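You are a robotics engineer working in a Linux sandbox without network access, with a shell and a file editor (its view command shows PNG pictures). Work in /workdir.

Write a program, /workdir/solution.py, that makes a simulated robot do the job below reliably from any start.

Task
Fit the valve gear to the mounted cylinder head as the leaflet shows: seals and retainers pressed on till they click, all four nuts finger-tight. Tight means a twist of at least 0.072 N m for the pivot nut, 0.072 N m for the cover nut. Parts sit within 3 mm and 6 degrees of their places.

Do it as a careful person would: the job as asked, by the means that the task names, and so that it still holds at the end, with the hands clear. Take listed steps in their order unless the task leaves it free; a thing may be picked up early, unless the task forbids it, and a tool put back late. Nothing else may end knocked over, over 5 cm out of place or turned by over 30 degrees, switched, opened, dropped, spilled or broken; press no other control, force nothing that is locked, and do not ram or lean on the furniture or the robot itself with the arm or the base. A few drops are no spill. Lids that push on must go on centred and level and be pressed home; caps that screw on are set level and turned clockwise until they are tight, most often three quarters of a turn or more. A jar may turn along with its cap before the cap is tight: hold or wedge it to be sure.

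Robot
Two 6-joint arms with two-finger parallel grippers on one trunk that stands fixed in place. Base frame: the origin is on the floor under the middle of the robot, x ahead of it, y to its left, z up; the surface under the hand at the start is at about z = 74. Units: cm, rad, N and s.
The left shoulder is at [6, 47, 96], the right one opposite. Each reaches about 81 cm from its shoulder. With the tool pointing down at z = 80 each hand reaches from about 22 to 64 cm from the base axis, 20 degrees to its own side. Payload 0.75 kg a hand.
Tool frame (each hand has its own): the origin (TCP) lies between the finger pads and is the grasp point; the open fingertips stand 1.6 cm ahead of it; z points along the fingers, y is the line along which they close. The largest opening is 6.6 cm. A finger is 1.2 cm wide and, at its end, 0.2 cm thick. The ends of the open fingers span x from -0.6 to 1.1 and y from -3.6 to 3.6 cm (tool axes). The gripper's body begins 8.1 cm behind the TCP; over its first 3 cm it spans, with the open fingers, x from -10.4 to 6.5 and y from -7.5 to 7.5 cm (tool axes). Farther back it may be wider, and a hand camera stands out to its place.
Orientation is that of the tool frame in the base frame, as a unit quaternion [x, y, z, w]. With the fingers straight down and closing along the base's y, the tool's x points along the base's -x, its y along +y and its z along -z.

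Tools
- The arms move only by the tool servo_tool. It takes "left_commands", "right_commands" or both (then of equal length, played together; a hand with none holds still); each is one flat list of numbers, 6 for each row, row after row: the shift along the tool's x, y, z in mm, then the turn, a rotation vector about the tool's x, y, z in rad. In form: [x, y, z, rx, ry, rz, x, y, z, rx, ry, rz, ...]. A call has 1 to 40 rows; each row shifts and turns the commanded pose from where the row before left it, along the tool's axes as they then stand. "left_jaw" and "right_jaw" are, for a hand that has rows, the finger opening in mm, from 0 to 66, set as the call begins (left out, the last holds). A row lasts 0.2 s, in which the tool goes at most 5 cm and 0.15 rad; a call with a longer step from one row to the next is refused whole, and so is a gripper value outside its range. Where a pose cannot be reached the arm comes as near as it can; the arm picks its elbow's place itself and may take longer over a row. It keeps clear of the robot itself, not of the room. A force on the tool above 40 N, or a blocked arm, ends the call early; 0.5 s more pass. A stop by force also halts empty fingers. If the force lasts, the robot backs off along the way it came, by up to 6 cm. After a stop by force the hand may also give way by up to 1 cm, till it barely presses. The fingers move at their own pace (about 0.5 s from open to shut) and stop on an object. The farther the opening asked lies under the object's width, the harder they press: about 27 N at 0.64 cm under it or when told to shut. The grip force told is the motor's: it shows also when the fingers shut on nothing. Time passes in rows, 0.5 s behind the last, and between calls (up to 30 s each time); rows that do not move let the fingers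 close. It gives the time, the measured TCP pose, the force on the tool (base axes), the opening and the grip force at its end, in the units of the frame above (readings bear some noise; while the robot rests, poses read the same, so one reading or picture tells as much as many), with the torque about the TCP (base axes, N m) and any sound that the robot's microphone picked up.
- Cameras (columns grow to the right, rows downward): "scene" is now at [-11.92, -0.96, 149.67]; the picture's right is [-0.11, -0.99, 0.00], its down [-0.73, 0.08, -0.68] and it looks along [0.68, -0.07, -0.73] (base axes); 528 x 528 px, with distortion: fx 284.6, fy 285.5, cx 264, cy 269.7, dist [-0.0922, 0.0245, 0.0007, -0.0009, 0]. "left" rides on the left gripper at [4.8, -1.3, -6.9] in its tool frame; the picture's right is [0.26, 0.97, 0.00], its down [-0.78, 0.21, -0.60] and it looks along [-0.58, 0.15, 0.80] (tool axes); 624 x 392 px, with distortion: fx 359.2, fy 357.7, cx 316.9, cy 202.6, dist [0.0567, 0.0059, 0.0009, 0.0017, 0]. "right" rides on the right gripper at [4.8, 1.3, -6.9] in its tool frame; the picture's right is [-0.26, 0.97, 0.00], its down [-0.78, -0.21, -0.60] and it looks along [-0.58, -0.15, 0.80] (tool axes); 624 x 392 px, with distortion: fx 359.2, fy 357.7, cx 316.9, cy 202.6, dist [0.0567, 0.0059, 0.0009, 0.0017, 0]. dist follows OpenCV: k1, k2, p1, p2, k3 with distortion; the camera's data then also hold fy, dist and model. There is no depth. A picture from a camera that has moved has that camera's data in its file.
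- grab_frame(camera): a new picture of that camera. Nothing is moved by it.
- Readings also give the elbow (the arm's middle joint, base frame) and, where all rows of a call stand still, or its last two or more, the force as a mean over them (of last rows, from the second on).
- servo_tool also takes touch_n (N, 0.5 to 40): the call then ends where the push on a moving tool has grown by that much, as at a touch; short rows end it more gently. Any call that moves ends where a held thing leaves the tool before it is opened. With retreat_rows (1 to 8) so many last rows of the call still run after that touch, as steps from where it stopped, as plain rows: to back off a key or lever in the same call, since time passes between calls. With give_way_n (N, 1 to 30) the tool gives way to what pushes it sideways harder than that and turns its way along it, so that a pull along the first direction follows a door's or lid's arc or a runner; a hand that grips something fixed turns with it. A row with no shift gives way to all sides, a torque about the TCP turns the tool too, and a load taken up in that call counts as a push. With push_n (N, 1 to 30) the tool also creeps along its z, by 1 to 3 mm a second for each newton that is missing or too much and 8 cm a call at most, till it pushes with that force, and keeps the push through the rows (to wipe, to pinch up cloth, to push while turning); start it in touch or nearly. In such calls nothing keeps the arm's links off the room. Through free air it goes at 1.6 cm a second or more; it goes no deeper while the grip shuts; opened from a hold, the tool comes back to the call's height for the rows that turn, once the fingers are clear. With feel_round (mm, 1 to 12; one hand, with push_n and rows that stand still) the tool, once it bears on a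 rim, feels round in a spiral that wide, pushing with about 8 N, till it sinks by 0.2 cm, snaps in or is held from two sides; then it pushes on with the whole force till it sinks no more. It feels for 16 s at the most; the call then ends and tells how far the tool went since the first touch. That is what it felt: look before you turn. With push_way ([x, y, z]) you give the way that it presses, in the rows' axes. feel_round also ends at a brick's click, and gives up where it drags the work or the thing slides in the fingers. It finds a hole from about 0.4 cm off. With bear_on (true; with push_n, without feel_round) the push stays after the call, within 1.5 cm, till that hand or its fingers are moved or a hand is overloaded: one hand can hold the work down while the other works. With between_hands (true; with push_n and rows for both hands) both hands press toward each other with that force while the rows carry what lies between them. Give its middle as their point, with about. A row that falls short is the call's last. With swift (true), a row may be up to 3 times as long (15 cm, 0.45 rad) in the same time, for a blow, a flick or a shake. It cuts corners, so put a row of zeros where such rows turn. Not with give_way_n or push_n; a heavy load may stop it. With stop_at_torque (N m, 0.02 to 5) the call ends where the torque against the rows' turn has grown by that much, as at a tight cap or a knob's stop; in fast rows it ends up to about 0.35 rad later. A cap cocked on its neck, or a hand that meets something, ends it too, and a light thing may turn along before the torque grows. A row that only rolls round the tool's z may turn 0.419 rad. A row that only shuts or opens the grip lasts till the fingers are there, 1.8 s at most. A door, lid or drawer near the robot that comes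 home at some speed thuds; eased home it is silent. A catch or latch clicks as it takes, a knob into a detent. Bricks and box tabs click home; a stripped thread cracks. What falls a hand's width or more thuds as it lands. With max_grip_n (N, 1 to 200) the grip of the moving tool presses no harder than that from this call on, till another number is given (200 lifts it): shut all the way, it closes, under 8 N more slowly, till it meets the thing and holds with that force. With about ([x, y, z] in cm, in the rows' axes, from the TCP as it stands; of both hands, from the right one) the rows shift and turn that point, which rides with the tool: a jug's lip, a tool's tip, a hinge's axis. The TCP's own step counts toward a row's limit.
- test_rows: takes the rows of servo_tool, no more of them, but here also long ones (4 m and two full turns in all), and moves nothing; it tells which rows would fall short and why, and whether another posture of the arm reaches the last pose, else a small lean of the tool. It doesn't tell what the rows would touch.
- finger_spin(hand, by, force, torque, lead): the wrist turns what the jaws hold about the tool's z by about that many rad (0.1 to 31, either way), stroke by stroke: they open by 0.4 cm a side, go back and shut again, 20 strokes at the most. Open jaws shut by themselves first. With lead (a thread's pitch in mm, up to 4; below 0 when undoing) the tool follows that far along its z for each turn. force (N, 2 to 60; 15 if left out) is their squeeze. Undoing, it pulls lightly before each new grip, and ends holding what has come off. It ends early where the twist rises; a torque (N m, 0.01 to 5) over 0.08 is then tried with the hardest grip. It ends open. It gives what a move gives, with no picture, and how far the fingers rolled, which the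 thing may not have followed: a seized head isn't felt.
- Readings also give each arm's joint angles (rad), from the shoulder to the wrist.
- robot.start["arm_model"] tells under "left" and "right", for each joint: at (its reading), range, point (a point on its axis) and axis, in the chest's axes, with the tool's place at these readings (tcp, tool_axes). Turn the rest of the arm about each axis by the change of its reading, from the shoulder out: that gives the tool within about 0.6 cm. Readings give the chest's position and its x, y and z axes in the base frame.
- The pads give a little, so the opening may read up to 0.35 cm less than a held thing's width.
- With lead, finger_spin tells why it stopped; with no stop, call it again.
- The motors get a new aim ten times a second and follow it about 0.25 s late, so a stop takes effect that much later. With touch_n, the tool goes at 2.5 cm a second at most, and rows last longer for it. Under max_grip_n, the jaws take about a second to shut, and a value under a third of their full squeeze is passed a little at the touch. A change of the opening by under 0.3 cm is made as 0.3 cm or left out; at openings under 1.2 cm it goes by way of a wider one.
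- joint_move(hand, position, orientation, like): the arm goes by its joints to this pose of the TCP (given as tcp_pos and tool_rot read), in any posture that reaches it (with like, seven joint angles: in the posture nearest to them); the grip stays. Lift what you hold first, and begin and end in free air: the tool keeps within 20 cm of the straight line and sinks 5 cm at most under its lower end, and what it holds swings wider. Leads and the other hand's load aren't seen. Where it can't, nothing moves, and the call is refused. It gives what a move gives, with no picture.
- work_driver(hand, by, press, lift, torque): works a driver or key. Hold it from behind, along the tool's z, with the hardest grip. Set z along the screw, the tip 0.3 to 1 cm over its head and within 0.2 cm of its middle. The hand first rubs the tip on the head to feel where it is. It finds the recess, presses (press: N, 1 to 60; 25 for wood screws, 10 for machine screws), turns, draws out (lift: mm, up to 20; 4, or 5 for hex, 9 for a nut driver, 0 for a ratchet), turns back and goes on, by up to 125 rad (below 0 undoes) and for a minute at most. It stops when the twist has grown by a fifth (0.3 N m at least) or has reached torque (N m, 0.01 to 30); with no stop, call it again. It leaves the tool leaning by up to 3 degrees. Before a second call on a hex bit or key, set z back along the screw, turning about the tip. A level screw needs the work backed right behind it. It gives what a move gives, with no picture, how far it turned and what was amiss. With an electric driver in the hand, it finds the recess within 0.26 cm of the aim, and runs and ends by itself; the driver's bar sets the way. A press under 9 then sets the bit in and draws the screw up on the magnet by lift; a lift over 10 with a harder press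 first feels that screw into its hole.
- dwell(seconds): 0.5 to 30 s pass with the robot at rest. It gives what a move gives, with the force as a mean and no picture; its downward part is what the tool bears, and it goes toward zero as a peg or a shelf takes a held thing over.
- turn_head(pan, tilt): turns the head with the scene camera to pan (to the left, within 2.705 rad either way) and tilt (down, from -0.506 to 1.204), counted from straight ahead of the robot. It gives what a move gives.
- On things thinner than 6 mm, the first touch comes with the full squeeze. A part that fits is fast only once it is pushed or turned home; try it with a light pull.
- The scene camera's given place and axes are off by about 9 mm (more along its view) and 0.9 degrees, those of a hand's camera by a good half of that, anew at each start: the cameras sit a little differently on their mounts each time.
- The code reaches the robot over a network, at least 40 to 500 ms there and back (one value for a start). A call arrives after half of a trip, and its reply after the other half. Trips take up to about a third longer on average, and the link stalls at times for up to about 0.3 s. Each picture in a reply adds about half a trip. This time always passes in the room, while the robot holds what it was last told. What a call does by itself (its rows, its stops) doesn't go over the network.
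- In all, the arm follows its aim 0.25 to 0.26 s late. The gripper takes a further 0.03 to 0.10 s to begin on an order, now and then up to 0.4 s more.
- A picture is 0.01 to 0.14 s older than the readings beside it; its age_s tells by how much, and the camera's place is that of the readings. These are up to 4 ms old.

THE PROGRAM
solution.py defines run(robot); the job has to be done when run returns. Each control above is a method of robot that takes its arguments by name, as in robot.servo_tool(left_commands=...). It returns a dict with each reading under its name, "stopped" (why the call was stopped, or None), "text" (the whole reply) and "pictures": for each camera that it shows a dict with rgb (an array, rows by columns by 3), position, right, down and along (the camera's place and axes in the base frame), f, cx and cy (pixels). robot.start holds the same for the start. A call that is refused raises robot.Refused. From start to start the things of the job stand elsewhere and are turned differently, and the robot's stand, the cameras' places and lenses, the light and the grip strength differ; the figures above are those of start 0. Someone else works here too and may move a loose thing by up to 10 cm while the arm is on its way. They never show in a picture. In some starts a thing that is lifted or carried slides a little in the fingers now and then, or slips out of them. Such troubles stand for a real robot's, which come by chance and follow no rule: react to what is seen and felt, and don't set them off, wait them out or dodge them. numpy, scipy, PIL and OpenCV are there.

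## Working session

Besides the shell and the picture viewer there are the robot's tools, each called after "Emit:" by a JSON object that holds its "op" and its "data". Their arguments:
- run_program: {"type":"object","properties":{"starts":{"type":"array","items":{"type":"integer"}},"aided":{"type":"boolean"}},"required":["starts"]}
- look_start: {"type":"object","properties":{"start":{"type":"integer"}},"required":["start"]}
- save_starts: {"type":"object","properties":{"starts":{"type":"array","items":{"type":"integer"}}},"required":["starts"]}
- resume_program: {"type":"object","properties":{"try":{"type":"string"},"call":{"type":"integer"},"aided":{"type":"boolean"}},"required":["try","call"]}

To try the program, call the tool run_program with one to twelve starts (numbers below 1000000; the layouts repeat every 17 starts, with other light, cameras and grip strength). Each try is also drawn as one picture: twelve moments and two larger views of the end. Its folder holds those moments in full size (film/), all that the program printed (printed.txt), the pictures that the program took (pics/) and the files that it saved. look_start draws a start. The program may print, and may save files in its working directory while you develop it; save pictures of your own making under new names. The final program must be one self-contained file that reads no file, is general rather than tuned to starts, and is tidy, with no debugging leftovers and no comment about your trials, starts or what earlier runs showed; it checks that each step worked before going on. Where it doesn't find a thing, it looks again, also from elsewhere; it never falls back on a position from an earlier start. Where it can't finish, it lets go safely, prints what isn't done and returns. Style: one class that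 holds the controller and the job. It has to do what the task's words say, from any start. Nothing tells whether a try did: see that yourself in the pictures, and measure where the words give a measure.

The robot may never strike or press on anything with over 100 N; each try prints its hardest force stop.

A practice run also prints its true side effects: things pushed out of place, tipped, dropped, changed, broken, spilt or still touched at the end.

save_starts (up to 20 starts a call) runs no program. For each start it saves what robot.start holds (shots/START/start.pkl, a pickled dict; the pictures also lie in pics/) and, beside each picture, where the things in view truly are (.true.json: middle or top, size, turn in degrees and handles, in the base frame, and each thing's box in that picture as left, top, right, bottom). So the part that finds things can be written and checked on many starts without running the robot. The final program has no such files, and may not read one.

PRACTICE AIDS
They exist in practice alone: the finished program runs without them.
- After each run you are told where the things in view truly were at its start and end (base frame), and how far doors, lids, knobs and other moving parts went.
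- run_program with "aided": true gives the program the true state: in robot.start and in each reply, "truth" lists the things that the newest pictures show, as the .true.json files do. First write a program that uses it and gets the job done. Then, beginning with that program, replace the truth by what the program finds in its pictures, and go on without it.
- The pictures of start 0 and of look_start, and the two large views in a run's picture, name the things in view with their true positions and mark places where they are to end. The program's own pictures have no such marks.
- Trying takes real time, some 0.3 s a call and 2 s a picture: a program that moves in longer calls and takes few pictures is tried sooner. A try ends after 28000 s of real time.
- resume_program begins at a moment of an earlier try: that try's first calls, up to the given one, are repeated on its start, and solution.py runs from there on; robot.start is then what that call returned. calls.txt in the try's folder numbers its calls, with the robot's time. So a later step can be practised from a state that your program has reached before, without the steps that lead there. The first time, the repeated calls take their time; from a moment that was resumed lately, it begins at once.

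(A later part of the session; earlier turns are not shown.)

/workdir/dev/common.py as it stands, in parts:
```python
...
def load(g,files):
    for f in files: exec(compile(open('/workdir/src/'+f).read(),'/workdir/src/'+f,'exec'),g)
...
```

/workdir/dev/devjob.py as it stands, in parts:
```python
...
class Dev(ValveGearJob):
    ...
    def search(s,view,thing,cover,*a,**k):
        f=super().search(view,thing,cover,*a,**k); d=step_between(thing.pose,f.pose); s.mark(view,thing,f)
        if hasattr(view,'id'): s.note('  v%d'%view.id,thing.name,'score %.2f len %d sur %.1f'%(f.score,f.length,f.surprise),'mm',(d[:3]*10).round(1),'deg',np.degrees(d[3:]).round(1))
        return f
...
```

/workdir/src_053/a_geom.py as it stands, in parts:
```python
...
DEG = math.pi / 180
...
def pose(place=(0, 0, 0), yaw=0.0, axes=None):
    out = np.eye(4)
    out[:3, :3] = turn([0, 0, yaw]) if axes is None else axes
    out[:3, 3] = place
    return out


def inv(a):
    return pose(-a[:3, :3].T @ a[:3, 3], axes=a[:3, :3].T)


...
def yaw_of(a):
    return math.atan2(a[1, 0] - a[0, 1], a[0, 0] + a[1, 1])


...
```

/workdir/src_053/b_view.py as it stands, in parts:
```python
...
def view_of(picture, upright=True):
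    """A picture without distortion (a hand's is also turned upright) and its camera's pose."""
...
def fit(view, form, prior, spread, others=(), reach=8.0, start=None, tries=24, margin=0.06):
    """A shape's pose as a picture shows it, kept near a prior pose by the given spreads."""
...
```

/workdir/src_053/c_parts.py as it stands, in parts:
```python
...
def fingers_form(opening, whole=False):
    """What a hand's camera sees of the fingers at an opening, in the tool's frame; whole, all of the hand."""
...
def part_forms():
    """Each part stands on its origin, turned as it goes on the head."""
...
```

```bash
cd /workdir; cat src/b_view.py | sed -n 1,209p; cat src/e_drive.py | sed -n 95,280p
```

```text
# ---------------------------------------------------------------------------- pictures

def view_of(picture, upright=True):
    """A picture without distortion (a hand's is also turned upright) and its camera's pose."""
    rgb = np.asarray(picture["rgb"])
    height, width = rgb.shape[:2]
    f, centre = float(picture["f"]), np.array([picture["cx"], picture["cy"]], float)
    lens = np.array([[f, 0, centre[0]], [0, picture.get("fy", f), centre[1]], [0, 0, 1]])
    plain = np.array([[f, 0, centre[0]], [0, f, centre[1]], [0, 0, 1]])
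    maps = cv2.initUndistortRectifyMap(lens, np.array(picture.get("dist", np.zeros(5)), float), None, plain,
                                       (width, height), cv2.CV_32FC1)
    axes = Rotation.from_matrix(np.array([picture["right"], picture["down"], picture["along"]]).T).as_matrix()
    if upright:
        maps = [np.ascontiguousarray(m[::-1, ::-1]) for m in maps]
        centre, axes = np.array([width - 1, height - 1]) - centre, axes * [-1, -1, 1]
    rgb = cv2.remap(rgb.astype(np.float32), *maps, cv2.INTER_CUBIC, borderMode=cv2.BORDER_REPLICATE).clip(0, 255)
    valid = (maps[0] > 2) & (maps[0] < width - 3) & (maps[1] > 2) & (maps[1] < height - 3)
    place = pose(picture["position"], axes=axes)
    return Record(f=f, centre=centre, size=np.array([width, height]), rgb=rgb, valid=valid, read=place, pose=place,
                  smooth=cv2.GaussianBlur(rgb, (0, 0), 0.6), held=[], slopes=None)


def project(view, points):
    local = apply(inv(view.pose), points)
    return local[..., :2] / np.maximum(local[..., 2:], 0.3) * view.f + view.centre


def rays_of(view, pixels):
    flat = (np.asarray(pixels, float) - view.centre) / view.f
    return np.concatenate([flat, np.ones_like(flat[..., :1])], -1) @ view.pose[:3, :3].T


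def on_plane(view, pixels, z):
    rays = rays_of(view, pixels)
    return view.pose[:3, 3] + rays * ((z - view.pose[2, 3]) / np.minimum(rays[..., 2:], -1e-3))


def colours(view, pixels):
    pixels = np.asarray(pixels, np.float32)
    grid = pixels.reshape(-1, pixels.shape[-2], 2)
    out = cv2.remap(view.smooth, grid[..., 0], grid[..., 1], cv2.INTER_CUBIC, borderMode=cv2.BORDER_REPLICATE)
    return out.reshape(*pixels.shape[:-1], 3)


def sees(view, points, others=(), margin=0.06):
    """Which points lie in the picture, clear of the hand and of the other (shape, pose) pairs."""
    spots = np.round(project(view, points)).astype(int)
    seen = np.all((spots >= 0) & (spots < view.size), -1) & ((points - view.pose[:3, 3]) @ view.pose[:3, 2] > 1)
    seen[seen] = view.valid[spots[seen, 1], spots[seen, 0]]
    blockers = [(form, view.pose @ place, margin) for form, place in view.held]
    for form, place, grow in blockers + [(form, place, -0.012) for form, place in others]:
        back, index = inv(place), np.flatnonzero(seen)
        seen[index] = ~hides(form, apply(back, view.pose[:3, 3]), apply(back, points[index]), grow)
    return seen


def outline(view, form, place, others=(), margin=0.06):
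    """The edges of a shape that a view shows, and how they move in it with the shape's pose."""
    to_eye = apply(inv(place), view.pose[:3, 3]) - form.points
    rim = np.sum(to_eye * form.first, 1) * np.sum(to_eye * form.second, 1) < 0
    index = np.flatnonzero(rim | form.crease)
    index = index[sees(view, apply(place, form.points[index]), [(form, place), *others], margin)]
    points, steps = apply(place, form.points[index]), form.steps[index] @ place[:3, :3].T
    along = project(view, points + steps / 2) - project(view, points - steps / 2)
    weights = np.minimum(np.linalg.norm(along, axis=1) / 4, 1) * np.where(rim[index], 1.0, 0.6)
    normals = unit(along)[:, ::-1] * [1, -1]
    local = apply(inv(view.pose), points)
    rate = np.c_[normals, -np.sum(normals * local[:, :2], 1) / local[:, 2]] * view.f / local[:, 2:]
    rate = rate @ view.pose[:3, :3].T
    return Record(index=index, pixels=project(view, points), along=unit(along), normals=normals, weights=weights,
                  jacobian=np.c_[rate, np.cross(points - place[:3, 3], rate)])


def edges_near(view, edge, reach, keep=5):
    """For each sample of an outline, where the picture has edges along its normal, and how clear they are."""
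    offsets = np.arange(-reach - 1, reach + 1.01, 0.5)
    lines = edge.pixels[:, None] + edge.normals[:, None] * offsets[:, None]
    profile = np.mean([colours(view, lines + edge.along[:, None] * side) for side in (-1.3, 0, 1.3)], 0)
    slope = np.linalg.norm(profile[:, 2:] - profile[:, :-2], axis=2)
    left, mid, right = slope[:, :-2], slope[:, 1:-1], slope[:, 2:]
    clear = mid / (1.6 + 0.03 * profile[:, 2:-2].mean(2))
    clear = np.where((mid > left) & (mid >= right), clear ** 2 / (1 + clear ** 2), 0)
    spots = offsets[2:-2] + 0.25 * ((left - right) / np.minimum(left - 2 * mid + right, -1e-6)).clip(-1, 1)
    best = np.argsort(-mid * (clear > 0), 1)[:, :keep]
    strength = np.take_along_axis(mid, best, 1)
    return (np.take_along_axis(spots, best, 1),
            np.take_along_axis(clear, best, 1) * (strength / np.maximum(strength[:, :1], 1e-6)) ** 0.25)


def match(spots, clear, moved, width):
    """Each sample's share of belief in the edges near it, their mean offset, and its best agreement."""
    belief = clear * np.exp(-0.5 * ((spots - moved[..., None]) / width) ** 2)
    total = belief.sum(-1)
    return total / (total + 0.25), np.sum(belief * spots, -1) / (total + 1e-12), belief.max(-1)


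def fit(view, form, prior, spread, others=(), reach=8.0, start=None, tries=24, margin=0.06):
    """A shape's pose as a picture shows it, kept near a prior pose by the given spreads."""
    spread = np.asarray(spread, float)
    cover = np.diag(spread ** 2) if spread.ndim == 1 else spread
    stiffness, place = np.linalg.inv(cover), prior if start is None else start
    for width_of_search in (reach, min(reach, 4.0), 2.5):
        edge = outline(view, form, place, others, margin)
        length = edge.weights.sum()
        if length < 3:
            return Record(pose=prior, measured=prior, score=0.0, length=0.0, info=np.zeros((6, 6)), surprise=0.0)
        spots, clear = edges_near(view, edge, width_of_search + 1)
        jacobian, home = edge.jacobian, step_between(place, prior)
        weights = edge.weights * min(0.6, 60 / length)
        motion = jacobian.T @ (jacobian * edge.weights[:, None]) / length
        root = np.linalg.cholesky(np.linalg.inv(stiffness + motion * 10 / width_of_search ** 2))
        steps = np.vstack([np.zeros(6), np.random.default_rng(0).normal(size=(tries - 1, 6)) @ root.T])
        for width in np.repeat(np.geomspace(max(width_of_search / 3.5, 0.9), 0.7, 5), 2):
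            share, target, _ = match(spots, clear, steps @ jacobian.T, width)
            weighted = jacobian * (share * weights / width ** 2)[..., None]
            info = weighted.transpose(0, 2, 1) @ jacobian
            pull = np.einsum("hni,hn->hi", weighted, target) + stiffness @ home
            steps = np.linalg.solve(info + stiffness, pull[..., None])[..., 0]
        agree = match(spots, clear, steps @ jacobian.T, 0.9)[2]
        best = np.argmax(agree @ weights - 0.25 * np.sum((steps - home) @ stiffness * (steps - home), 1))
        place, tries = nudged(place, steps[best]), 1
    away = step_between(prior, place)
    unbiased = nudged(place, np.linalg.solve(info[best] + 0.3 * stiffness, stiffness @ away))
    return Record(pose=place, measured=unbiased, score=float(agree[best] @ edge.weights / length), length=length,
                  info=info[best], surprise=math.sqrt(away @ stiffness @ away))


def slopes_of(view):
    """At half size, how clearly the picture has an edge at each pixel, for eight directions."""
    if view.slopes is None:
        across, down = (cv2.Sobel(view.smooth, cv2.CV_32F, *order, scale=1 / 8) for order in ((1, 0), (0, 1)))
        floor, view.slopes = 2.5 + 0.04 * view.smooth.mean(2), []
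        for angle in np.arange(8) * math.pi / 8:
            normal = np.sum((across * math.cos(angle) + down * math.sin(angle)) ** 2, 2)
            skew = np.sum((down * math.cos(angle) - across * math.sin(angle)) ** 2, 2)
            slope = cv2.dilate(normal / (normal + 6 * skew + floor ** 2), np.ones((3, 3)))
            slope = cv2.GaussianBlur(slope, (0, 0), 1.2)
            view.slopes.append(cv2.resize(slope - cv2.blur(slope, (21, 21)) * 0.7, None, fx=0.5, fy=0.5,
                                          interpolation=cv2.INTER_AREA))
    return view.slopes


def sweep(view, form, places, reach, others=(), keep=4):
    """The poses, each shifted across the view by up to reach pixels, at which the edges agree best."""
    half, found, out = int(reach / 2) + 1, [], []
    padded = [np.pad(slope, half + 1) for slope in slopes_of(view)]
    for place in places:
        edge = outline(view, form, place, others)
        total = np.zeros((2 * half + 1, 2 * half + 1), np.float32)
        bins = np.round(np.arctan2(edge.normals[:, 1], edge.normals[:, 0]) * 8 / math.pi).astype(int) % 8
        for (u, v), k, weight in zip(np.round((edge.pixels - 0.5) / 2).astype(int) + 1, bins, edge.weights):
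            total += padded[k][v:v + 2 * half + 1, u:u + 2 * half + 1] * weight
        total /= edge.weights.sum() + 5
        peaks = np.argwhere(total == cv2.dilate(total, np.ones((5, 5))))
        for v, u in peaks[np.argsort(-total[peaks[:, 0], peaks[:, 1]])[:2]]:
            found.append((total[v, u], place, 2.0 * np.array([u - half, v - half])))
    for _, place, shift in sorted(found, key=lambda item: -item[0])[:keep]:
        eye, middle = view.pose[:3, 3], apply(place, form.centre)
        swing = turn(np.cross(unit(middle - eye), unit(rays_of(view, project(view, middle) + shift))))
        out.append(pose(eye - swing @ eye, axes=swing) @ place)
    return out


def mask_of(view, form, place, grow=0.0):
    """The pixels that a shape covers."""
    mask, corners = np.zeros(view.valid.shape, bool), project(view, apply(place, form.corners))
    pad = 2 + grow * view.f / max(norm(apply(place, form.centre) - view.pose[:3, 3]) - form.radius, 3)
    (u0, v0), (u1, v1) = (np.clip(p, 0, view.size).astype(int) for p in (corners.min(0) - pad, corners.max(0) + pad))
    if u1 > u0 and v1 > v0:
        step = 2 if form.radius > 4 else 1
        pixels = np.stack(np.meshgrid(np.arange(u0, u1, step), np.arange(v0, v1, step)), -1)
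        eye, back = view.pose[:3, 3], inv(place)
        hit = hides(form, apply(back, eye), apply(back, eye + 99 * rays_of(view, pixels.reshape(-1, 2))), grow)
        mask[v0:v1, u0:u1] = np.kron(hit.reshape(pixels.shape[:2]), np.ones((step, step), bool))[:v1 - v0, :u1 - u0]
    return mask


def explained(view, edge, region):
    """The share of the picture's edges within a region that lie on an outline."""
    across, down = (cv2.Sobel(view.smooth, cv2.CV_32F, *order, scale=1 / 8) for order in ((1, 0), (0, 1)))
    slope = np.sum(across ** 2 + down ** 2, 2) / (1.6 + 0.03 * view.smooth.mean(2)) ** 2
    clear, lines = (slope / (1 + slope)) ** 2 * region, np.zeros(region.shape, np.uint8)
    half = edge.along * (4.7 * edge.weights[:, None]).clip(0.7, 2.8)
    cv2.polylines(lines, list(np.round(np.stack([edge.pixels - half, edge.pixels + half], 1)).astype(np.int32)), False, 1, 5)
    return clear[lines > 0].sum() / (clear.sum() + 1e-6)


def hues_of(rgb, against):
    """Greenness, blueness and brightness of colours against another."""
    logs = np.log((rgb + 8) / (against + 8))
    blue = logs[..., 2] - logs[..., 0]
    return logs[..., 1] - logs[..., 0] - 0.38 * blue, blue, logs.mean(-1)


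def tints_of(view, bench):
    """For each tint, the pixels that have it, given roughly the bench's colour in this picture."""
    green, blue, _ = hues_of(view.smooth, bench)
    plain = np.where((view.open & (np.abs(green) < 0.07) & (np.abs(blue) < 0.3))[..., None], view.smooth, bench)
    hues = hues_of(view.smooth, cv2.medianBlur(np.round(plain).astype(np.uint8), 91).astype(np.float32))
    tints = {name: np.all([(value > low) & (value < high) for value, (low, high) in zip(hues, ranges)], 0)
             for name, ranges in TINTS.items()}
    tints["brass"] |= view.smooth.min(2) > 235
    return tints


def swell(mask, pixels):
    return cv2.dilate(mask.astype(np.uint8), cv2.getStructuringElement(cv2.MORPH_ELLIPSE, (2 * pixels + 1,) * 2)) > 0
        if q is not None:
            q = wrap(q - self.joint_error(arm, q - arm.error[:6]))
            if np.all((q > arm.links.limits[:, 0] + 0.02) & (q < arm.links.limits[:, 1] - 0.02)) and q[2] > 0.33:
                return q
        return None

    def joints_near(self, arm, tool):
        """Like joints_for, but leans the tool a little about its fingertips where that brings it within reach."""
        tip = apply(tool, [0, 0, 1.6])
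        for angle in np.arange(0, 7, 1.5) * DEG:
            for axis in np.vstack([np.eye(3), -np.eye(3)]):
                swing = turn(axis * angle)
                q = self.joints_for(arm, pose(tip - swing @ tip, axes=swing) @ tool)
                if q is not None:
                    return q
        return None

    def error_rates(self, arm, q, point):
        """How a pose seen at this point moves with each of the arm's errors."""
        tool, points, axes = forward(arm.links, q + self.joint_error(arm, q), True)
        joints = np.vstack([np.cross(axes, point - points).T, axes.T])
        return np.c_[joints, (joints * weight_on(arm.links, q))[:, BENDING], np.eye(6)[:, :3],
                     carried_to(point, tool[:3, 3]) @ np.kron(np.eye(2), tool[:3, :3])]

    # ------------------------------------------------------------------------- motion

    @staticmethod
    def lag_terms(arm, q, way):
        load = weight_on(arm.links, q)
        return np.c_[np.ones(6), way, load, way * np.abs(load)]

    def lag_at(self, arm, q, way):
        return np.sum(arm.lag * self.lag_terms(arm, q, way), 1)

    def resting_aim(self, arm):
        """The joint commands under which the arm stays where it is."""
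        return arm.q + self.lag_at(arm, arm.q, np.zeros(6))

    @staticmethod
    def doubt_lag(arm):
        for cover, noise in zip(arm.lag_cover, LAG_NOISE):
            cover[0, 0] += (4 * noise) ** 2

    def learn_lag(self, arm, distance):
        """After a move through free air, updates how far each joint trails its command."""
        terms = self.lag_terms(arm, arm.q, arm.way)
        noise = LAG_NOISE ** 2 + np.linalg.pinv(jacobian_of(arm.links, arm.q)) ** 2 @ COMMAND_NOISE ** 2
        for j, cover in enumerate(arm.lag_cover):
            cover[0, 0] += (LAG_NOISE[j] * (0.2 + 0.04 * min(distance, 25))) ** 2
            if abs(arm.way[j]) > 0.95:
                gain = cover @ terms[j] / (terms[j] @ cover @ terms[j] + noise[j])
                arm.lag[j] += gain * np.clip(arm.aim[j] - arm.q[j] - arm.lag[j] @ terms[j], -1.5 * DEG, 1.5 * DEG)
                cover -= np.outer(gain, terms[j] @ cover)
        arm.lag[:, 1] = arm.lag[:, 1].clip(0.3 * LAG[:, 1], 2.5 * LAG[:, 1])

    def sync(self, arm, q=None):
        """Commands the arm by an absolute pose, so that its command is known exactly again."""
        q = self.resting_aim(arm) if q is None else q
        place, arm.synced = forward(arm.links, q), True
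        self.call("joint_move", hand=arm.name, position=place[:3, 3].tolist(),
                  orientation=Rotation.from_matrix(place[:3, :3]).as_quat().tolist(),
                  like=np.insert(q * arm.links.signs, 2, 0).tolist())
        arm.aim, arm.command = q, place

    def send(self, arm, aims, opening=None, **options):
        """Plays joint commands, a row each; tells whether they ran through."""
        rows = []
        for aim in aims:
            start, goal = arm.command, forward(arm.links, aim)
            step = step_between(start, goal)
            count = int(max(norm(step[:3]) / 4.8, norm(step[3:]) / 0.145)) + 1
            for k in range(count):
                rest = inv(arm.command) @ nudged(start, step * (k + 1) / count)
                shift, swing = np.round(rest[:3, 3], 2), np.round(turn_vector(rest), 3)
                rows.append([*shift * 10, *swing])
                arm.command = arm.command @ pose(shift, axes=turn(swing))
        if opening is not None:
            options[arm.name + "_jaw"] = float(np.clip(opening * 10, 0, 66))
        arm.aim, arm.parked = aims[-1], False
        for first in range(0, len(rows), 40):
            reply = self.call("servo_tool", **{arm.name + "_commands": np.ravel(rows[first:first + 40]).tolist()}, **options)
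            stopped = reply["stopped"] or "commanded pose" in reply["text"] or "out of reach" in reply["text"]
            if stopped:
                arm.aim, arm.synced = self.resting_aim(arm), False
                arm.command = forward(arm.links, arm.aim)
                self.doubt_lag(arm)
            if arm.holds and ("left the tool" in reply["text"] or arm.opening < 0.4 * arm.holds.hold.width):
                self.tried = None
                raise Trouble(f"the {arm.holds.thing.name} has left the fingers")
            if stopped:
                return False
        return True

    def glide(self, arm, path, speed=4.0, free=True, push=None, pause=0, **options):
        """Moves through joint waypoints, leading each joint by its lag; speed is in cm a row."""
        path = np.array([arm.q, *path])
        poses = [forward(arm.links, q) for q in path]
        steps = np.array([step_between(a, b) for a, b in zip(poses, poses[1:])])
        spare = SHOULDER - np.abs([weight_on(arm.links, q)[1] for q in path[1:]])
        spare -= 1.5 * bool(arm.holds and arm.holds.thing.name == "cover")
        lengths = np.max([np.linalg.norm(steps[:, :3], axis=1), np.linalg.norm(steps[:, 3:], axis=1) * 28,
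                          np.abs(np.diff(path, axis=0)).max(1) * 24,
                          -np.diff(path[:, 1]) / DEG / np.maximum(spare, 0.25) * speed], 0)
        marks = np.r_[0, np.cumsum(lengths + 1e-9)]
        count = int(marks[-1] / speed + (2.5 if marks[-1] > 2 * speed else 1.0))
        pace = np.minimum(np.minimum(np.arange(count) + 0.6, count - np.arange(count) - 0.4), 2)
        middle, edge = self.lag_at(arm, arm.q, np.zeros(6)), self.lag_at(arm, arm.q, np.ones(6))
        moving = np.ptp(path, axis=0) > 0.35 * LAG_NOISE
        way, last, aims = ((arm.aim - arm.q - middle) / (edge - middle)).clip(-1, 1), arm.q, []
        for mark in np.cumsum(pace) / pace.sum() * marks[-1]:
            q = np.array([np.interp(mark, marks, column) for column in path.T])
            way, last, lead = (way + (q - last) / (0.2 * LAG_NOISE)).clip(-1, 1) * moving, q, 0
            if push is not None:
                lead = GIVE * (jacobian_of(arm.links, q)[:3].T @ push) / 100
                way = (lead / (0.1 * DEG)).clip(-1, 1)
            aims.append(q + self.lag_at(arm, q, way) + lead)
        arm.way = way
        done = self.send(arm, [arm.aim] * pause + aims, **options)
        if free and push is None:
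            if not done:
                raise Trouble("the arm was stopped on its way")
            self.learn_lag(arm, marks[-1])
        return done

    def line(self, arm, goals, start=None):
        """Joint waypoints along straight lines through the tool poses, or None if they leave the reach."""
        here, path = self.tool(arm) if start is None else start, []
        for goal in goals:
            step = step_between(here, goal)
            count = int(max(norm(step[:3]) / 1.0, norm(step[3:]) / 0.1)) + 1
            path += [self.joints_near(arm, blend(here, goal, (k + 1) / count)) for k in range(count)]
            here = goal
        if any(q is None for q in path) or np.abs(np.diff([path[0], *path], axis=0)).max() > 0.8:
            return None
        return path

    def slide(self, arm, *goals, speed=1.5, **options):
        path = self.line(arm, goals)
        if path is None:
            raise Trouble("a pose is out of reach")
        return self.glide(arm, path, speed, **options)

    def wiggle(self, arm, goal, radius, loops):
        """Moves to a pose while the wrist draws small circles."""
        end, count = self.joints_near(arm, goal), 8 * loops
        if end is None:
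            raise Trouble("a pose is out of reach")
        path, angles = np.linspace(arm.q, end, count + 1)[1:], np.arange(1, count + 1) * math.pi / 4
        swing = radius / arm.links.hand * np.minimum(np.minimum(angles / 4, (angles[-1] - angles) / 2), 1)
        path[:, 3] += swing * np.sin(angles) / max(math.sin(end[4]), 0.4)
        path[:, 4] += swing * np.cos(angles)
        return self.glide(arm, path, max(radius, norm(step_between(self.tool(arm), goal)[:3]) / count), free=False)

    def settle(self, arm, goal, across, height, point=(0, 0, 1.4), turned=1.2 * DEG, tries=5, free=True):
        """Corrects the tool till a point that rides with it lies where the goal has it, asking less with each try."""
        lag, misses = arm.lag.copy(), []
        for count in range(tries + 1):
            here, slack = self.tool(arm), 1.25 ** count
            miss = apply(goal, point) - apply(here, point)
            misses.append(norm(miss))
            if count >= 3 and misses[-1] > max(0.8 * misses[0], 0.35):
                arm.lag = lag
                if free and misses[-1] > 0.55:
                    raise Trouble("something holds the hand back")
                return
            if count == tries or max(norm(miss[:2]) / across, abs(miss[2]) / height,
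                                     norm(step_between(here, goal)[3:]) / turned) < slack:
                return
            end = self.joints_near(arm, goal)
            if count and misses[-1] > 0.25 * slack and end is not None:
                arm.lag[:, 0] += 0.7 * (end - arm.q).clip(-1.5 * DEG, 1.5 * DEG)
                self.doubt_lag(arm)
            self.slide(arm, goal, speed=0.6, free=free)

    def grip(self, arm, opening, rows=3, **options):
        """Sets the fingers while the arm stays where it is."""
        aim, arm.way = self.resting_aim(arm) if arm.way.any() else arm.aim, np.zeros(6)
        return self.send(arm, [aim] * rows, opening, **options)

    def shut(self, arm, force):
        """Closes the fingers with this force, and waits till they stand still."""
        for _ in range(8):
            was = arm.opening
            self.grip(arm, 0, 4, max_grip_n=force)
            if was - arm.opening < 0.03:
                break
```

```bash
cd /workdir; cat dev/common.py; ls dev; ls -t /tmp/*.py | head -20; cat /tmp/ry.py; grep -n "INSPECT" runs/053_start121/log.txt runs/053_start118/log.txt runs/047_start92/log.txt | grep -i "pivot\|rocker"
```

```text
import sys,glob,pickle,json
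import numpy as np
np.set_printoptions(precision=2,suppress=True,linewidth=200)
def load(g,files):
    for f in files: exec(compile(open('/workdir/src/'+f).read(),'/workdir/src/'+f,'exec'),g)
def shots_of(run): return pickle.load(open(glob.glob(f'/workdir/runs/{run}*')[0]+'/log.pkl','rb'))
def tile(ims,cols,out):
    import cv2
    H=max(i.shape[0] for i in ims);W=max(i.shape[1] for i in ims)
    ims=[cv2.copyMakeBorder(i,0,H-i.shape[0],0,W-i.shape[1],0) for i in ims]
    while len(ims)%cols: ims.append(ims[0]*0)
    cv2.imwrite(out,np.vstack([np.hstack(ims[i:i+cols]) for i in range(0,len(ims),cols)]))
def draw(view,pix,sc=2,box=None,label='',gamma=1):
    import cv2
    if box is None: box=(0,0,*view.size)
    x0,y0,x1,y1=[int(v) for v in box]; x0=max(x0,0);y0=max(y0,0)
    im=((view.rgb[y0:y1,x0:x1,::-1]/255)**gamma*255).astype(np.uint8); im=cv2.resize(im,None,fx=sc,fy=sc,interpolation=cv2.INTER_CUBIC)
    cols=[(0,0,255),(0,200,0),(255,0,0),(255,0,255),(0,200,255)]
    for k,P in enumerate(pix):
        for u,v in P:
            a,b=int(round((u-x0+.5)*sc-.5)),int(round((v-y0+.5)*sc-.5))
            if 0<=a<im.shape[1]-1 and 0<=b<im.shape[0]-1: im[b:b+(2 if sc>2.5 else 1),a:a+(2 if sc>2.5 else 1)]=cols[k%5]
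    cv2.putText(im,label,(4,14),0,.45,(0,255,255),1)
    return im
__pycache__
a.png
an1.py
an_fric.py
an_fric2.py
an_fric3.py
an_fric4.py
an_ik.py
an_ik2.py
an_ik3.py
b.png
ba0.pkl
ba0.py
body.py
build.py
col1.py
common.py
crop.py
data.py
det1.py
det2.py
det3.py
devjob.py
e1.py
e2.py
e3.py
e4.py
e5.py
ed.py
err1.py
err2.py
exp1.py
exp2.py
exp3.py
exp4.py
exp5.py
exp6.py
exp7.py
exp8.py
exp_drift.py
exp_fric.py
exp_ik.py
exp_press.py
fh.py
fingfit.py
fl.py
go.sh
gripview.py
gv2.py
gvis.py
hard1.py
head0.pkl
head1.pkl
headfit.py
headfit2.py
hist.py
k1.py
k2.py
kin.py
lagshow.py
layouts.txt
lg.sh
lib0.py
m1.png
m2.png
mont.py
mount0.pkl
ms.py
mt1.py
mt2.py
mv.py
mvplot.py
mvreg.py
o1.txt
o2.txt
old
out.jpg
partfit.py
pfit.py
ph_0.pkl
ph_1.pkl
phantom.py
plandbg.py
plandbg2.py
plandbg3.py
plandbg4.py
plandbg5.py
plandbg6.py
plandbg7.py
plantest.py
probe_finger.py
shovetest.py
smoke.py
st1.py
st_0.pkl
st_1.pkl
st_all.pkl
stan.py
sticks.py
stset.pkl
stset.py
stshow.py
sttest.py
t.py
task.py
toppletest.py
trunk.pkl
trunk.py
trunk1.pkl
trunk2.py
trunk3.py
/tmp/w11.py
/tmp/crop.py
/tmp/mq.py
/tmp/sk.py
/tmp/ry.py
/tmp/w10.py
/tmp/w9.py
/tmp/w8.py
/tmp/mv.py
/tmp/w7.py
/tmp/w1.py
/tmp/w6.py
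/tmp/w5.py
/tmp/w4.py
/tmp/w3.py
/tmp/w2.py
/tmp/e1.py
/tmp/t13.py
/tmp/t12.py
/tmp/t11.py
import pickle,glob,sys,numpy as np
for run in sorted(glob.glob('/workdir/runs/'+sys.argv[1])):
    seq={}
    for f in sorted(glob.glob(run+'/v*.pkl'))[60:]:
        try: d=pickle.load(open(f,'rb'))
        except Exception as e: continue
        R=[t for t in d['truth'] or () if t['name']=='rocker arm' and 86.3<t['centre'][2]<87.1]
        for t in R:
            k=round(t['centre'][1]/2.2); k=round(t['centre'][1]); s=seq.setdefault(k,[]); v=(round(t['yaw']+90),round(t['tilt']))
            if not s or abs(s[-1][1][0]-v[0])>1: s.append((f[-7:-4],v))
    if seq:
        st=[l.split('STROKES')[1].strip() for l in open(run+'/log.txt') if 'STROKES' in l][:2]
        print(run[-12:],seq,st)
runs/053_start121/log.txt:412:1062 #495 INSPECT v125 rocker score 0.79 sure 0.84 len 101 seat 0.84 other 0.44 [ 0.42  2.21 12.05] yaw -1 tilt 0 True TRUE [ 0.4  2.3 12.1] yaw 0 tilt 0
runs/053_start121/log.txt:431:1110 #521 INSPECT v131 rocker score 0.69 sure 0.74 len 111 seat 0.74 other 0.46 [ 0.41 -2.21 12.09] yaw 1 tilt 2 True TRUE [ 0.4 -2.2 12.1] yaw 0 tilt 0
runs/053_start121/log.txt:449:1160 #547 INSPECT v137 pivot nut score 0.88 sure 0.88 len 52 seat 0.59 other 0.88 [ 0.39  2.16 13.66] yaw -100 tilt 1 False TRUE [ 0.5  2.2 13.8] yaw 80 tilt 0
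runs/053_start121/log.txt:462:1600 #760 INSPECT v139 pivot nut score 0.82 sure 0.87 len 32 seat 0.87 other 0.46 [ 0.38  2.19 12.94] yaw -71 tilt 1 True TRUE [ 0.5  2.2 13. ] yaw 110 tilt 0
runs/053_start121/log.txt:485:1688 #803 INSPECT v148 pivot nut score 0.92 sure 0.92 len 53 seat 0.57 other 0.92 [ 0.41 -2.21 13.69] yaw -88 tilt 1 False TRUE [ 0.5 -2.2 13.8] yaw 152 tilt 0
runs/053_start121/log.txt:500:2111 #1030 INSPECT v150 pivot nut score 0.91 sure 0.96 len 43 seat 0.96 other 0.38 [ 0.39 -2.19 12.96] yaw -56 tilt 1 True TRUE [ 0.5 -2.2 13. ] yaw 124 tilt 0
runs/053_start118/log.txt:348:910 #394 INSPECT v104 rocker score 0.81 sure 0.86 len 96 seat 0.86 other 0.47 [ 0.42  2.19 12.06] yaw -1 tilt 0 True TRUE [ 0.4  2.2 12.1] yaw 0 tilt 0
runs/053_start118/log.txt:373:983 #434 INSPECT v113 rocker score 0.77 sure 0.82 len 103 seat 0.82 other 0.46 [ 0.49 -2.19 12.08] yaw 2 tilt 0 True TRUE [ 0.5 -2.2 12.1] yaw 1 tilt 0
runs/053_start118/log.txt:396:1060 #477 INSPECT v122 pivot nut score 0.94 sure 0.94 len 52 seat 0.58 other 0.94 [ 0.41  2.2  13.68] yaw -20 tilt 0 False TRUE [ 0.5  2.2 13.8] yaw 160 tilt 0
runs/053_start118/log.txt:408:1463 #685 INSPECT v124 pivot nut score 0.90 sure 0.95 len 53 seat 0.95 other 0.53 [ 0.39  2.18 12.96] yaw 17 tilt 1 True TRUE [ 0.5  2.2 13. ] yaw -163 tilt 0
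runs/053_start118/log.txt:425:1506 #711 INSPECT v130 pivot nut score 0.93 sure 0.93 len 52 seat 0.59 other 0.93 [ 0.39 -2.21 13.69] yaw -20 tilt 1 False TRUE [ 0.5 -2.2 13.8] yaw -20 tilt 0
runs/053_start118/log.txt:440:1786 #844 INSPECT v132 pivot nut score 0.91 sure 0.96 len 41 seat 0.96 other 0.53 [ 0.36 -2.18 13.27] yaw 18 tilt 1 True TRUE [ 0.5 -2.2 13.3] yaw 134 tilt 0
runs/053_start118/log.txt:452:1925 #916 INSPECT v134 pivot nut score 0.90 sure 0.95 len 41 seat 0.95 other 0.59 [ 0.4  -2.19 13.05] yaw 16 tilt 1 True TRUE [ 0.5 -2.2 13.1] yaw -47 tilt 0
runs/053_start118/log.txt:459:2031 #969 INSPECT v136 pivot nut score 0.80 sure 0.85 len 30 seat 0.85 other 0.43 [ 0.39 -2.17 12.97] yaw 12 tilt 0 True TRUE [ 0.5 -2.2 13. ] yaw 12 tilt 0
runs/047_start92/log.txt:407:1024 #496 INSPECT v122 rocker score 0.81 sure 0.86 len 120 seat 0.86 other 0.45 [ 0.43  2.22 12.02] yaw -3 tilt 2 True TRUE [ 0.5  2.2 12.1] yaw -2 tilt 0
runs/047_start92/log.txt:425:1057 #519 INSPECT v128 rocker score 0.79 sure 0.84 len 107 seat 0.84 other 0.52 [ 0.44 -2.16 12.04] yaw -1 tilt 2 True TRUE [ 0.5 -2.2 12.1] yaw 0 tilt 0
runs/047_start92/log.txt:443:1102 #542 INSPECT v134 pivot nut score 0.93 sure 0.93 len 53 seat 0.64 other 0.93 [ 0.39  2.2  13.68] yaw 20 tilt 0 False TRUE [ 0.5  2.2 13.8] yaw 140 tilt 0
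runs/047_start92/log.txt:459:1493 #755 INSPECT v136 pivot nut score 0.86 sure 0.91 len 51 seat 0.91 other 0.59 [ 0.34  2.2  13.  ] yaw 53 tilt 1 True TRUE [ 0.5  2.2 13. ] yaw 174 tilt 0
runs/047_start92/log.txt:476:1532 #779 INSPECT v142 pivot nut score 0.95 sure 0.95 len 52 seat 0.58 other 0.95 [ 0.4  -2.19 13.67] yaw -30 tilt 0 False TRUE [ 0.5 -2.2 13.8] yaw 29 tilt 0
runs/047_start92/log.txt:491:1824 #934 INSPECT v144 pivot nut score 0.88 sure 0.93 len 52 seat 0.93 other 0.51 [ 0.39 -2.19 12.96] yaw 6 tilt 0 True TRUE [ 0.5 -2.2 13. ] yaw 67 tilt 0
```

```bash
cd /workdir; cat > /tmp/w12.py <<'E'
import os; os.environ['OMP_NUM_THREADS']='1'
import sys,re; sys.path.insert(0,'/workdir/dev'); exec(open('/workdir/dev/devjob.py').read())
forms=part_forms()
def mk(d):
    v=view_of(d['picture']); v.pose=d['pose']; v.held=[(fingers_form(round(d['opening'],2)),inv(d['mount']))]; return v
for run in sorted(glob.glob('/workdir/runs/'+sys.argv[1])):
    if not os.path.exists(run+'/log.txt'): continue
    for l in open(run+'/log.txt'):
        m=re.search(r'INSPECT v(\d+) pivot nut.*\[ *([-\d.]+) +([-\d.]+) +([-\d.]+) *\]',l)
        if not m or float(m[4])>13.4: continue
        f=run+'/v%03d.pkl'%int(m[1])
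        if not os.path.exists(f): continue
        d=pickle.load(open(f,'rb')); v=mk(d); T=d['things']
        head=[p for n,p in T if n=='head'][0]
        others=[(forms[n],p) for n,p in T if n not in('head','leaflet','stand')]
        h=fit(v,forms['head'],head,[.3,.3,.3,.02,.02,.02],others); 
        y=float(m[3]); rk=min([p for n,p in T if n=='rocker'],key=lambda p:abs((inv(head)@p)[1,3]-y))
        others=[(forms[n],h.pose@inv(head)@p) for n,p in T if n not in('leaflet','stand') and p is not rk]
        seat=h.pose@pose([.4,2.2*np.sign(y),12.14])
        fits=[fit(v,forms['rocker'],seat@pose(yaw=a*DEG),[.1,.1,.15,.05,.05,.1],others,reach=4,tries=8) for a in range(-18,19,6)]
        b=max(fits,key=lambda f:f.score)
        tr=[t for t in d['truth'] or () if t['name']=='rocker arm']; t=min(tr,key=lambda t:abs(t['centre'][1]-rk[1,3])) if tr else None
        print(run[-12:],m[1],'y',y,'score %.2f len %d yaw %.1f'%(b.score,b.length,yaw_of(inv(h.pose)@b.pose)/DEG),'true',t and round(t['yaw']+90,1),' all',[(round(f.score,2),round(yaw_of(inv(h.pose)@f.pose)/DEG)) for f in fits])
E
python3 /tmp/w12.py '053*'; python3 /tmp/w12.py '047*' | cut -c1-90
```

```text
053_start112 137 y 2.2 score 0.74 len 80 yaw 0.2 true 1.0  all [(0.46, -18), (0.45, -11), (0.74, 0), (0.73, 0), (0.44, 7), (0.38, 15), (0.38, 15)]
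053_start112 145 y -2.2 score 0.70 len 109 yaw 0.9 true 0.0  all [(0.42, -17), (0.43, -10), (0.7, 1), (0.69, 2), (0.7, 2), (0.39, 15), (0.48, 20)]
053_start112 147 y -2.2 score 0.70 len 88 yaw 0.1 true 0.0  all [(0.3, -15), (0.3, -12), (0.69, 0), (0.7, 0), (0.7, 0), (0.32, 11), (0.3, 22)]
053_start115 130 y 2.2 score 0.81 len 94 yaw -0.3 true 0.0  all [(0.42, -17), (0.42, -8), (0.81, 0), (0.81, 0), (0.56, 3), (0.4, 14), (0.41, 18)]
053_start115 138 y -2.2 score 0.83 len 110 yaw -2.6 true -1.0  all [(0.44, -15), (0.82, -3), (0.82, -3), (0.83, -3), (0.82, -2), (0.4, 10), (0.41, 19)]
053_start116 178 y 2.2 score 0.79 len 86 yaw 0.4 true 0.0  all [(0.4, -20), (0.49, -6), (0.79, 0), (0.79, 0), (0.79, 0), (0.35, 12), (0.35, 17)]
053_start116 186 y -2.2 score 0.77 len 84 yaw -0.1 true -1.0  all [(0.34, -18), (0.54, -3), (0.75, 0), (0.77, 0), (0.77, 0), (0.36, 14), (0.37, 21)]
053_start117 154 y 2.2 score 0.75 len 97 yaw -2.4 true -1.0  all [(0.37, -18), (0.75, -3), (0.74, -2), (0.75, -2), (0.49, 3), (0.33, 13), (0.33, 16)]
053_start117 164 y -2.2 score 0.74 len 88 yaw 1.6 true 2.0  all [(0.34, -16), (0.36, -15), (0.74, 2), (0.74, 2), (0.74, 2), (0.31, 13), (0.32, 21)]
053_start118 124 y 2.2 score 0.80 len 83 yaw -0.3 true 0.0  all [(0.45, -20), (0.47, -8), (0.8, 0), (0.79, 0), (0.76, 0), (0.47, 14), (0.45, 19)]
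053_start118 132 y -2.2 score 0.81 len 79 yaw -3.7 true -3.0  all [(0.49, -13), (0.81, -4), (0.8, -4), (0.8, -4), (0.59, 1), (0.49, 10), (0.53, 24)]
053_start118 134 y -2.2 score 0.80 len 73 yaw -9.0 true -8.0  all [(0.8, -9), (0.8, -9), (0.8, -9), (0.54, 2), (0.51, 5), (0.49, 12), (0.55, 22)]
053_start118 136 y -2.2 score 0.80 len 73 yaw -11.5 true -10.0  all [(0.8, -12), (0.8, -11), (0.8, -11), (0.47, -3), (0.51, 2), (0.48, 12), (0.45, 15)]
053_start119 121 y 2.2 score 0.77 len 92 yaw -0.6 true 0.0  all [(0.42, -15), (0.44, -10), (0.77, -1), (0.77, -1), (0.53, 3), (0.41, 15), (0.42, 18)]
053_start119 132 y -2.2 score 0.75 len 95 yaw 2.2 true 3.0  all [(0.36, -17), (0.45, -7), (0.56, 0), (0.75, 2), (0.65, 3), (0.5, 9), (0.4, 19)]
053_start121 139 y 2.2 score 0.74 len 80 yaw -8.7 true -9.0  all [(0.74, -9), (0.74, -9), (0.74, -9), (0.55, 0), (0.51, 6), (0.47, 13), (0.46, 22)]
053_start121 150 y -2.2 score 0.81 len 104 yaw -1.5 true 0.0  all [(0.4, -18), (0.4, -12), (0.81, -2), (0.81, -2), (0.81, -2), (0.37, 12), (0.36, 18)]
053_start123 184 y 2.2 score 0.78 len 94 yaw -4.9 true -4.0  all [(0.47, -19), (0.78, -5), (0.78, -5), (0.78, -5), (0.46, 4), (0.5, 9), (0.47, 15)]
053_start123 192 y -2.2 score 0.78 len 106 yaw -2.2 true 0.0  all [(0.43, -19), (0.55, -4), (0.78, -2), (0.78, -2), (0.78, -1), (0.37, 10), (0.38, 15)]
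053_start124 111 y 2.2 score 0.83 len 93 yaw -2.4 true -2.0  all [(0.43, -18), (0.48, -12), (0.82, -2), (0.83, -2), (0.47, 5), (0.41, 12), (0.41, 24)]
053_start124 119 y -2.2 score 0.80 len 82 yaw 1.1 true 1.0  all [(0.48, -16), (0.46, -12), (0.78, 1), (0.8, 1), (0.79, 1), (0.48, 11), (0.48, 20)]
053_start126 191 y 2.2 score 0.67 len 86 yaw -0.7 true 0.0  all [(0.38, -16), (0.34, -10), (0.67, -1), (0.67, -1), (0.53, 1), (0.33, 13), (0.38, 21)]
053_start126 201 y -2.2 score 0.66 len 87 yaw -0.5 true 0.0  all [(0.34, -16), (0.38, -13), (0.54, -4), (0.66, 0), (0.44, 6), (0.41, 12), (0.38, 14)]
/047_start85 103 y 2.2 score 0.83 len 92 yaw -0.7 true 0.0  all [(0.45, -19), (0.49, -7), 
/047_start85 116 y -2.2 score 0.80 len 96 yaw 0.2 true 1.0  all [(0.37, -18), (0.54, -4), 
/047_start86 138 y 2.2 score 0.81 len 98 yaw -1.5 true 0.0  all [(0.46, -15), (0.45, -12),
/047_start86 146 y -2.2 score 0.75 len 85 yaw 3.4 true 3.0  all [(0.39, -18), (0.36, -12),
/047_start87 125 y 2.2 score 0.75 len 97 yaw 3.3 true 2.0  all [(0.43, -15), (0.42, -10), 
/047_start87 136 y -2.2 score 0.78 len 107 yaw 2.2 true 4.0  all [(0.41, -14), (0.41, -11)
/047_start88 190 y 2.2 score 0.76 len 92 yaw -2.0 true -1.0  all [(0.43, -14), (0.52, -5),
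/047_start88 201 y -2.2 score 0.72 len 117 yaw -2.3 true -1.0  all [(0.42, -16), (0.71, -3
/047_start89 164 y 2.2 score 0.80 len 92 yaw -1.4 true -1.0  all [(0.43, -16), (0.46, -9),
/047_start89 172 y -2.2 score 0.81 len 112 yaw -0.7 true 1.0  all [(0.46, -20), (0.44, -11
/047_start90 116 y 2.2 score 0.79 len 95 yaw 2.9 true 4.0  all [(0.4, -16), (0.48, -6), (0
/047_start90 124 y -2.2 score 0.82 len 81 yaw 1.9 true 2.0  all [(0.39, -15), (0.39, -11),
/047_start91 99 y 2.2 score 0.79 len 89 yaw -0.8 true 0.0  all [(0.4, -18), (0.47, -5), (0
/047_start91 107 y -2.2 score 0.82 len 103 yaw -0.7 true 0.0  all [(0.41, -18), (0.46, -12
/047_start92 136 y 2.2 score 0.82 len 88 yaw 5.1 true 6.0  all [(0.43, -15), (0.46, -13), 
/047_start92 144 y -2.2 score 0.82 len 89 yaw -0.3 true 0.0  all [(0.46, -16), (0.46, -15)
/047_start95 109 y 2.2 score 0.75 len 78 yaw -1.1 true 0.0  all [(0.49, -15), (0.45, -11),
/047_start95 117 y -2.2 score 0.72 len 86 yaw -0.2 true 0.0  all [(0.34, -14), (0.45, -5),
/047_start96 115 y 2.2 score 0.80 len 94 yaw -3.6 true -2.0  all [(0.49, -16), (0.79, -4),
/047_start96 123 y -2.2 score 0.77 len 109 yaw 1.2 true 1.0  all [(0.42, -17), (0.47, -9),
```

```bash
cd /workdir; ls runs/053_start120/ck_t* runs/053_start126/ck_t* | tr '\n' ' '; grep -n "TROUBLE\|CHECKPOINT\|PLAN rod\|DONE rod" runs/053_start120/log.txt | tail -48 | cut -c1-150; grep -n "TROUBLE\|PLAN rod\|DONE rod" runs/053_start126/log.txt | cut -c1-150
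```

```text
runs/053_start120/ck_t01.pkl runs/053_start120/ck_t02.pkl runs/053_start120/ck_t03.pkl runs/053_start120/ck_t04.pkl runs/053_start120/ck_t05.pkl runs/053_start120/ck_t06.pkl runs/053_start120/ck_t07.pkl runs/053_start120/ck_t08.pkl runs/053_start120/ck_t09.pkl runs/053_start120/ck_t10.pkl runs/053_start120/ck_t11.pkl runs/053_start120/ck_t12.pkl runs/053_start120/ck_t13.pkl runs/053_start120/ck_t14.pkl runs/053_start126/ck_t01.pkl runs/053_start126/ck_t02.pkl runs/053_start126/ck_t03.pkl runs/053_start126/ck_t04.pkl runs/053_start126/ck_t05.pkl runs/053_start126/ck_t06.pkl runs/053_start126/ck_t07.pkl runs/053_start126/ck_t08.pkl runs/053_start126/ck_t09.pkl runs/053_start126/ck_t10.pkl 80:254 #69 CHECKPOINT 00 call 69
100:298 #98 CHECKPOINT 01 call 98
120:344 #126 CHECKPOINT 02 call 126
141:386 #150 CHECKPOINT 03 call 150
163:431 #177 CHECKPOINT 04 call 177
190:494 #215 CHECKPOINT 05 call 215
217:549 #252 CHECKPOINT 06 call 252
223:572 #264 TROUBLE the plate has left the fingers
224:572 #264 CHECKPOINT t01 call 264
258:662 #313 CHECKPOINT 07 call 313
434:1012 #426 PLAN rod [41.   45.61] left t0 B c0.0 at[0. 0.] h100>160 
441:1044 #435 TROUBLE the fingers missed the rod
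442:1044 #435 CHECKPOINT t02 call 435
450:1061 #442 PLAN rod [40.99 41.62] left t0 A c0.0 at[0. 0.] h-90>-20 
509:1172 #488 DONE rod TRUE [2.8 2.3 1.6] yaw 79 tilt 0
510:1172 #488 CHECKPOINT 08 call 488
511:1172 #488 TROUBLE no hand can take the rod
512:1172 #488 CHECKPOINT t03 call 488
519:1221 #495 TROUBLE no hand can take the rod
520:1221 #495 CHECKPOINT t04 call 495
527:1273 #502 TROUBLE no hand can take the rod
528:1273 #502 CHECKPOINT t05 call 502
535:1321 #509 TROUBLE no hand can take the rod
536:1321 #509 CHECKPOINT t06 call 509
543:1371 #516 TROUBLE no hand can take the rod
544:1371 #516 CHECKPOINT t07 call 516
551:1421 #523 TROUBLE no hand can take the rod
552:1421 #523 CHECKPOINT t08 call 523
559:1471 #530 TROUBLE no hand can take the rod
560:1471 #530 CHECKPOINT t09 call 530
567:1522 #537 TROUBLE no hand can take the rod
568:1522 #537 CHECKPOINT t10 call 537
575:1572 #544 TROUBLE no hand can take the rod
576:1572 #544 CHECKPOINT t11 call 544
583:1626 #551 TROUBLE no hand can take the rod
584:1626 #551 CHECKPOINT t12 call 551
591:1672 #558 TROUBLE no hand can take the rod
592:1672 #558 CHECKPOINT t13 call 558
599:1720 #565 TROUBLE no hand can take the rod
600:1720 #565 CHECKPOINT t14 call 565
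288:671 #333 TROUBLE a pose is out of reach
420:955 #426 TROUBLE no hand can take the rod
437:1027 #441 TROUBLE no hand can take the rod
451:1099 #454 TROUBLE no hand can take the rod
462:1160 #465 TROUBLE no hand can take the rod
476:1231 #478 PLAN rod [34.59 -9.98] right t45 A c9.7 at[0.4 0.2] h-111>0 
522:1324 #519 DONE rod TRUE [2.9 2.2 1.6] yaw -167 tilt 180
524:1324 #519 TROUBLE no hand can take the rod
532:1366 #526 TROUBLE no hand can take the rod
540:1414 #533 PLAN rod [ 35.84 -20.91] right t45 B c8.6 at[0.4 0.2] h-108>110 
544:1446 #535 TROUBLE the rod lies otherwise than it seemed from afar
546:1448 #536 TROUBLE no hand can take the rod
554:1497 #543 PLAN rod [ 39.58 -10.66] right t50 A c8.5 at[0.5 0.3] h-113>110 
596:1570 #572 TROUBLE the rod has left the fingers
600:1582 #578 DONE rod TRUE [ 2.8 -2.3  1.6] yaw 77 tilt 0
```

```bash
cd /workdir; python3 - <<'E'
import glob,re
# final "down" heights of rods on the head
out=[]
for f in sorted(glob.glob('runs/04[4-9]*/log.txt')+glob.glob('runs/05*/log.txt')):
    L=open(f).read().split('\n'); last=None; inrod=False
    for l in L:
        if ' PLAN ' in l: inrod=' PLAN rod' in l; last=None
        if inrod and ' down ' in l: last=float(re.search(r' z ([-\d.]+)',l)[1])
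        if 'DONE rod' in l: out.append(last)
print(sorted(x for x in out if x is not None), out.count(None))
E
```

```text
[1.61, 1.64, 1.7, 1.74, 1.8, 1.82, 1.83, 1.84, 1.87, 1.9, 1.91, 1.93, 1.93, 1.94, 1.96, 1.97, 1.98, 1.98, 1.98, 1.99, 2.0, 2.01, 2.02, 2.03, 2.06, 2.07, 2.07, 2.08, 2.12, 2.16, 2.17, 2.18, 2.2, 2.22, 2.22, 2.24, 2.27, 2.27, 2.31, 2.39, 2.4, 2.44, 2.47, 2.53, 2.54, 2.6, 2.64, 2.66, 2.67, 2.69, 2.7, 2.72, 2.83, 3.12, 3.12, 3.36, 3.46, 3.47, 3.65, 3.9, 3.97, 4.31, 4.36, 4.47, 4.84, 5.27, 5.48, 5.74, 6.3, 7.44, 7.69] 0
```

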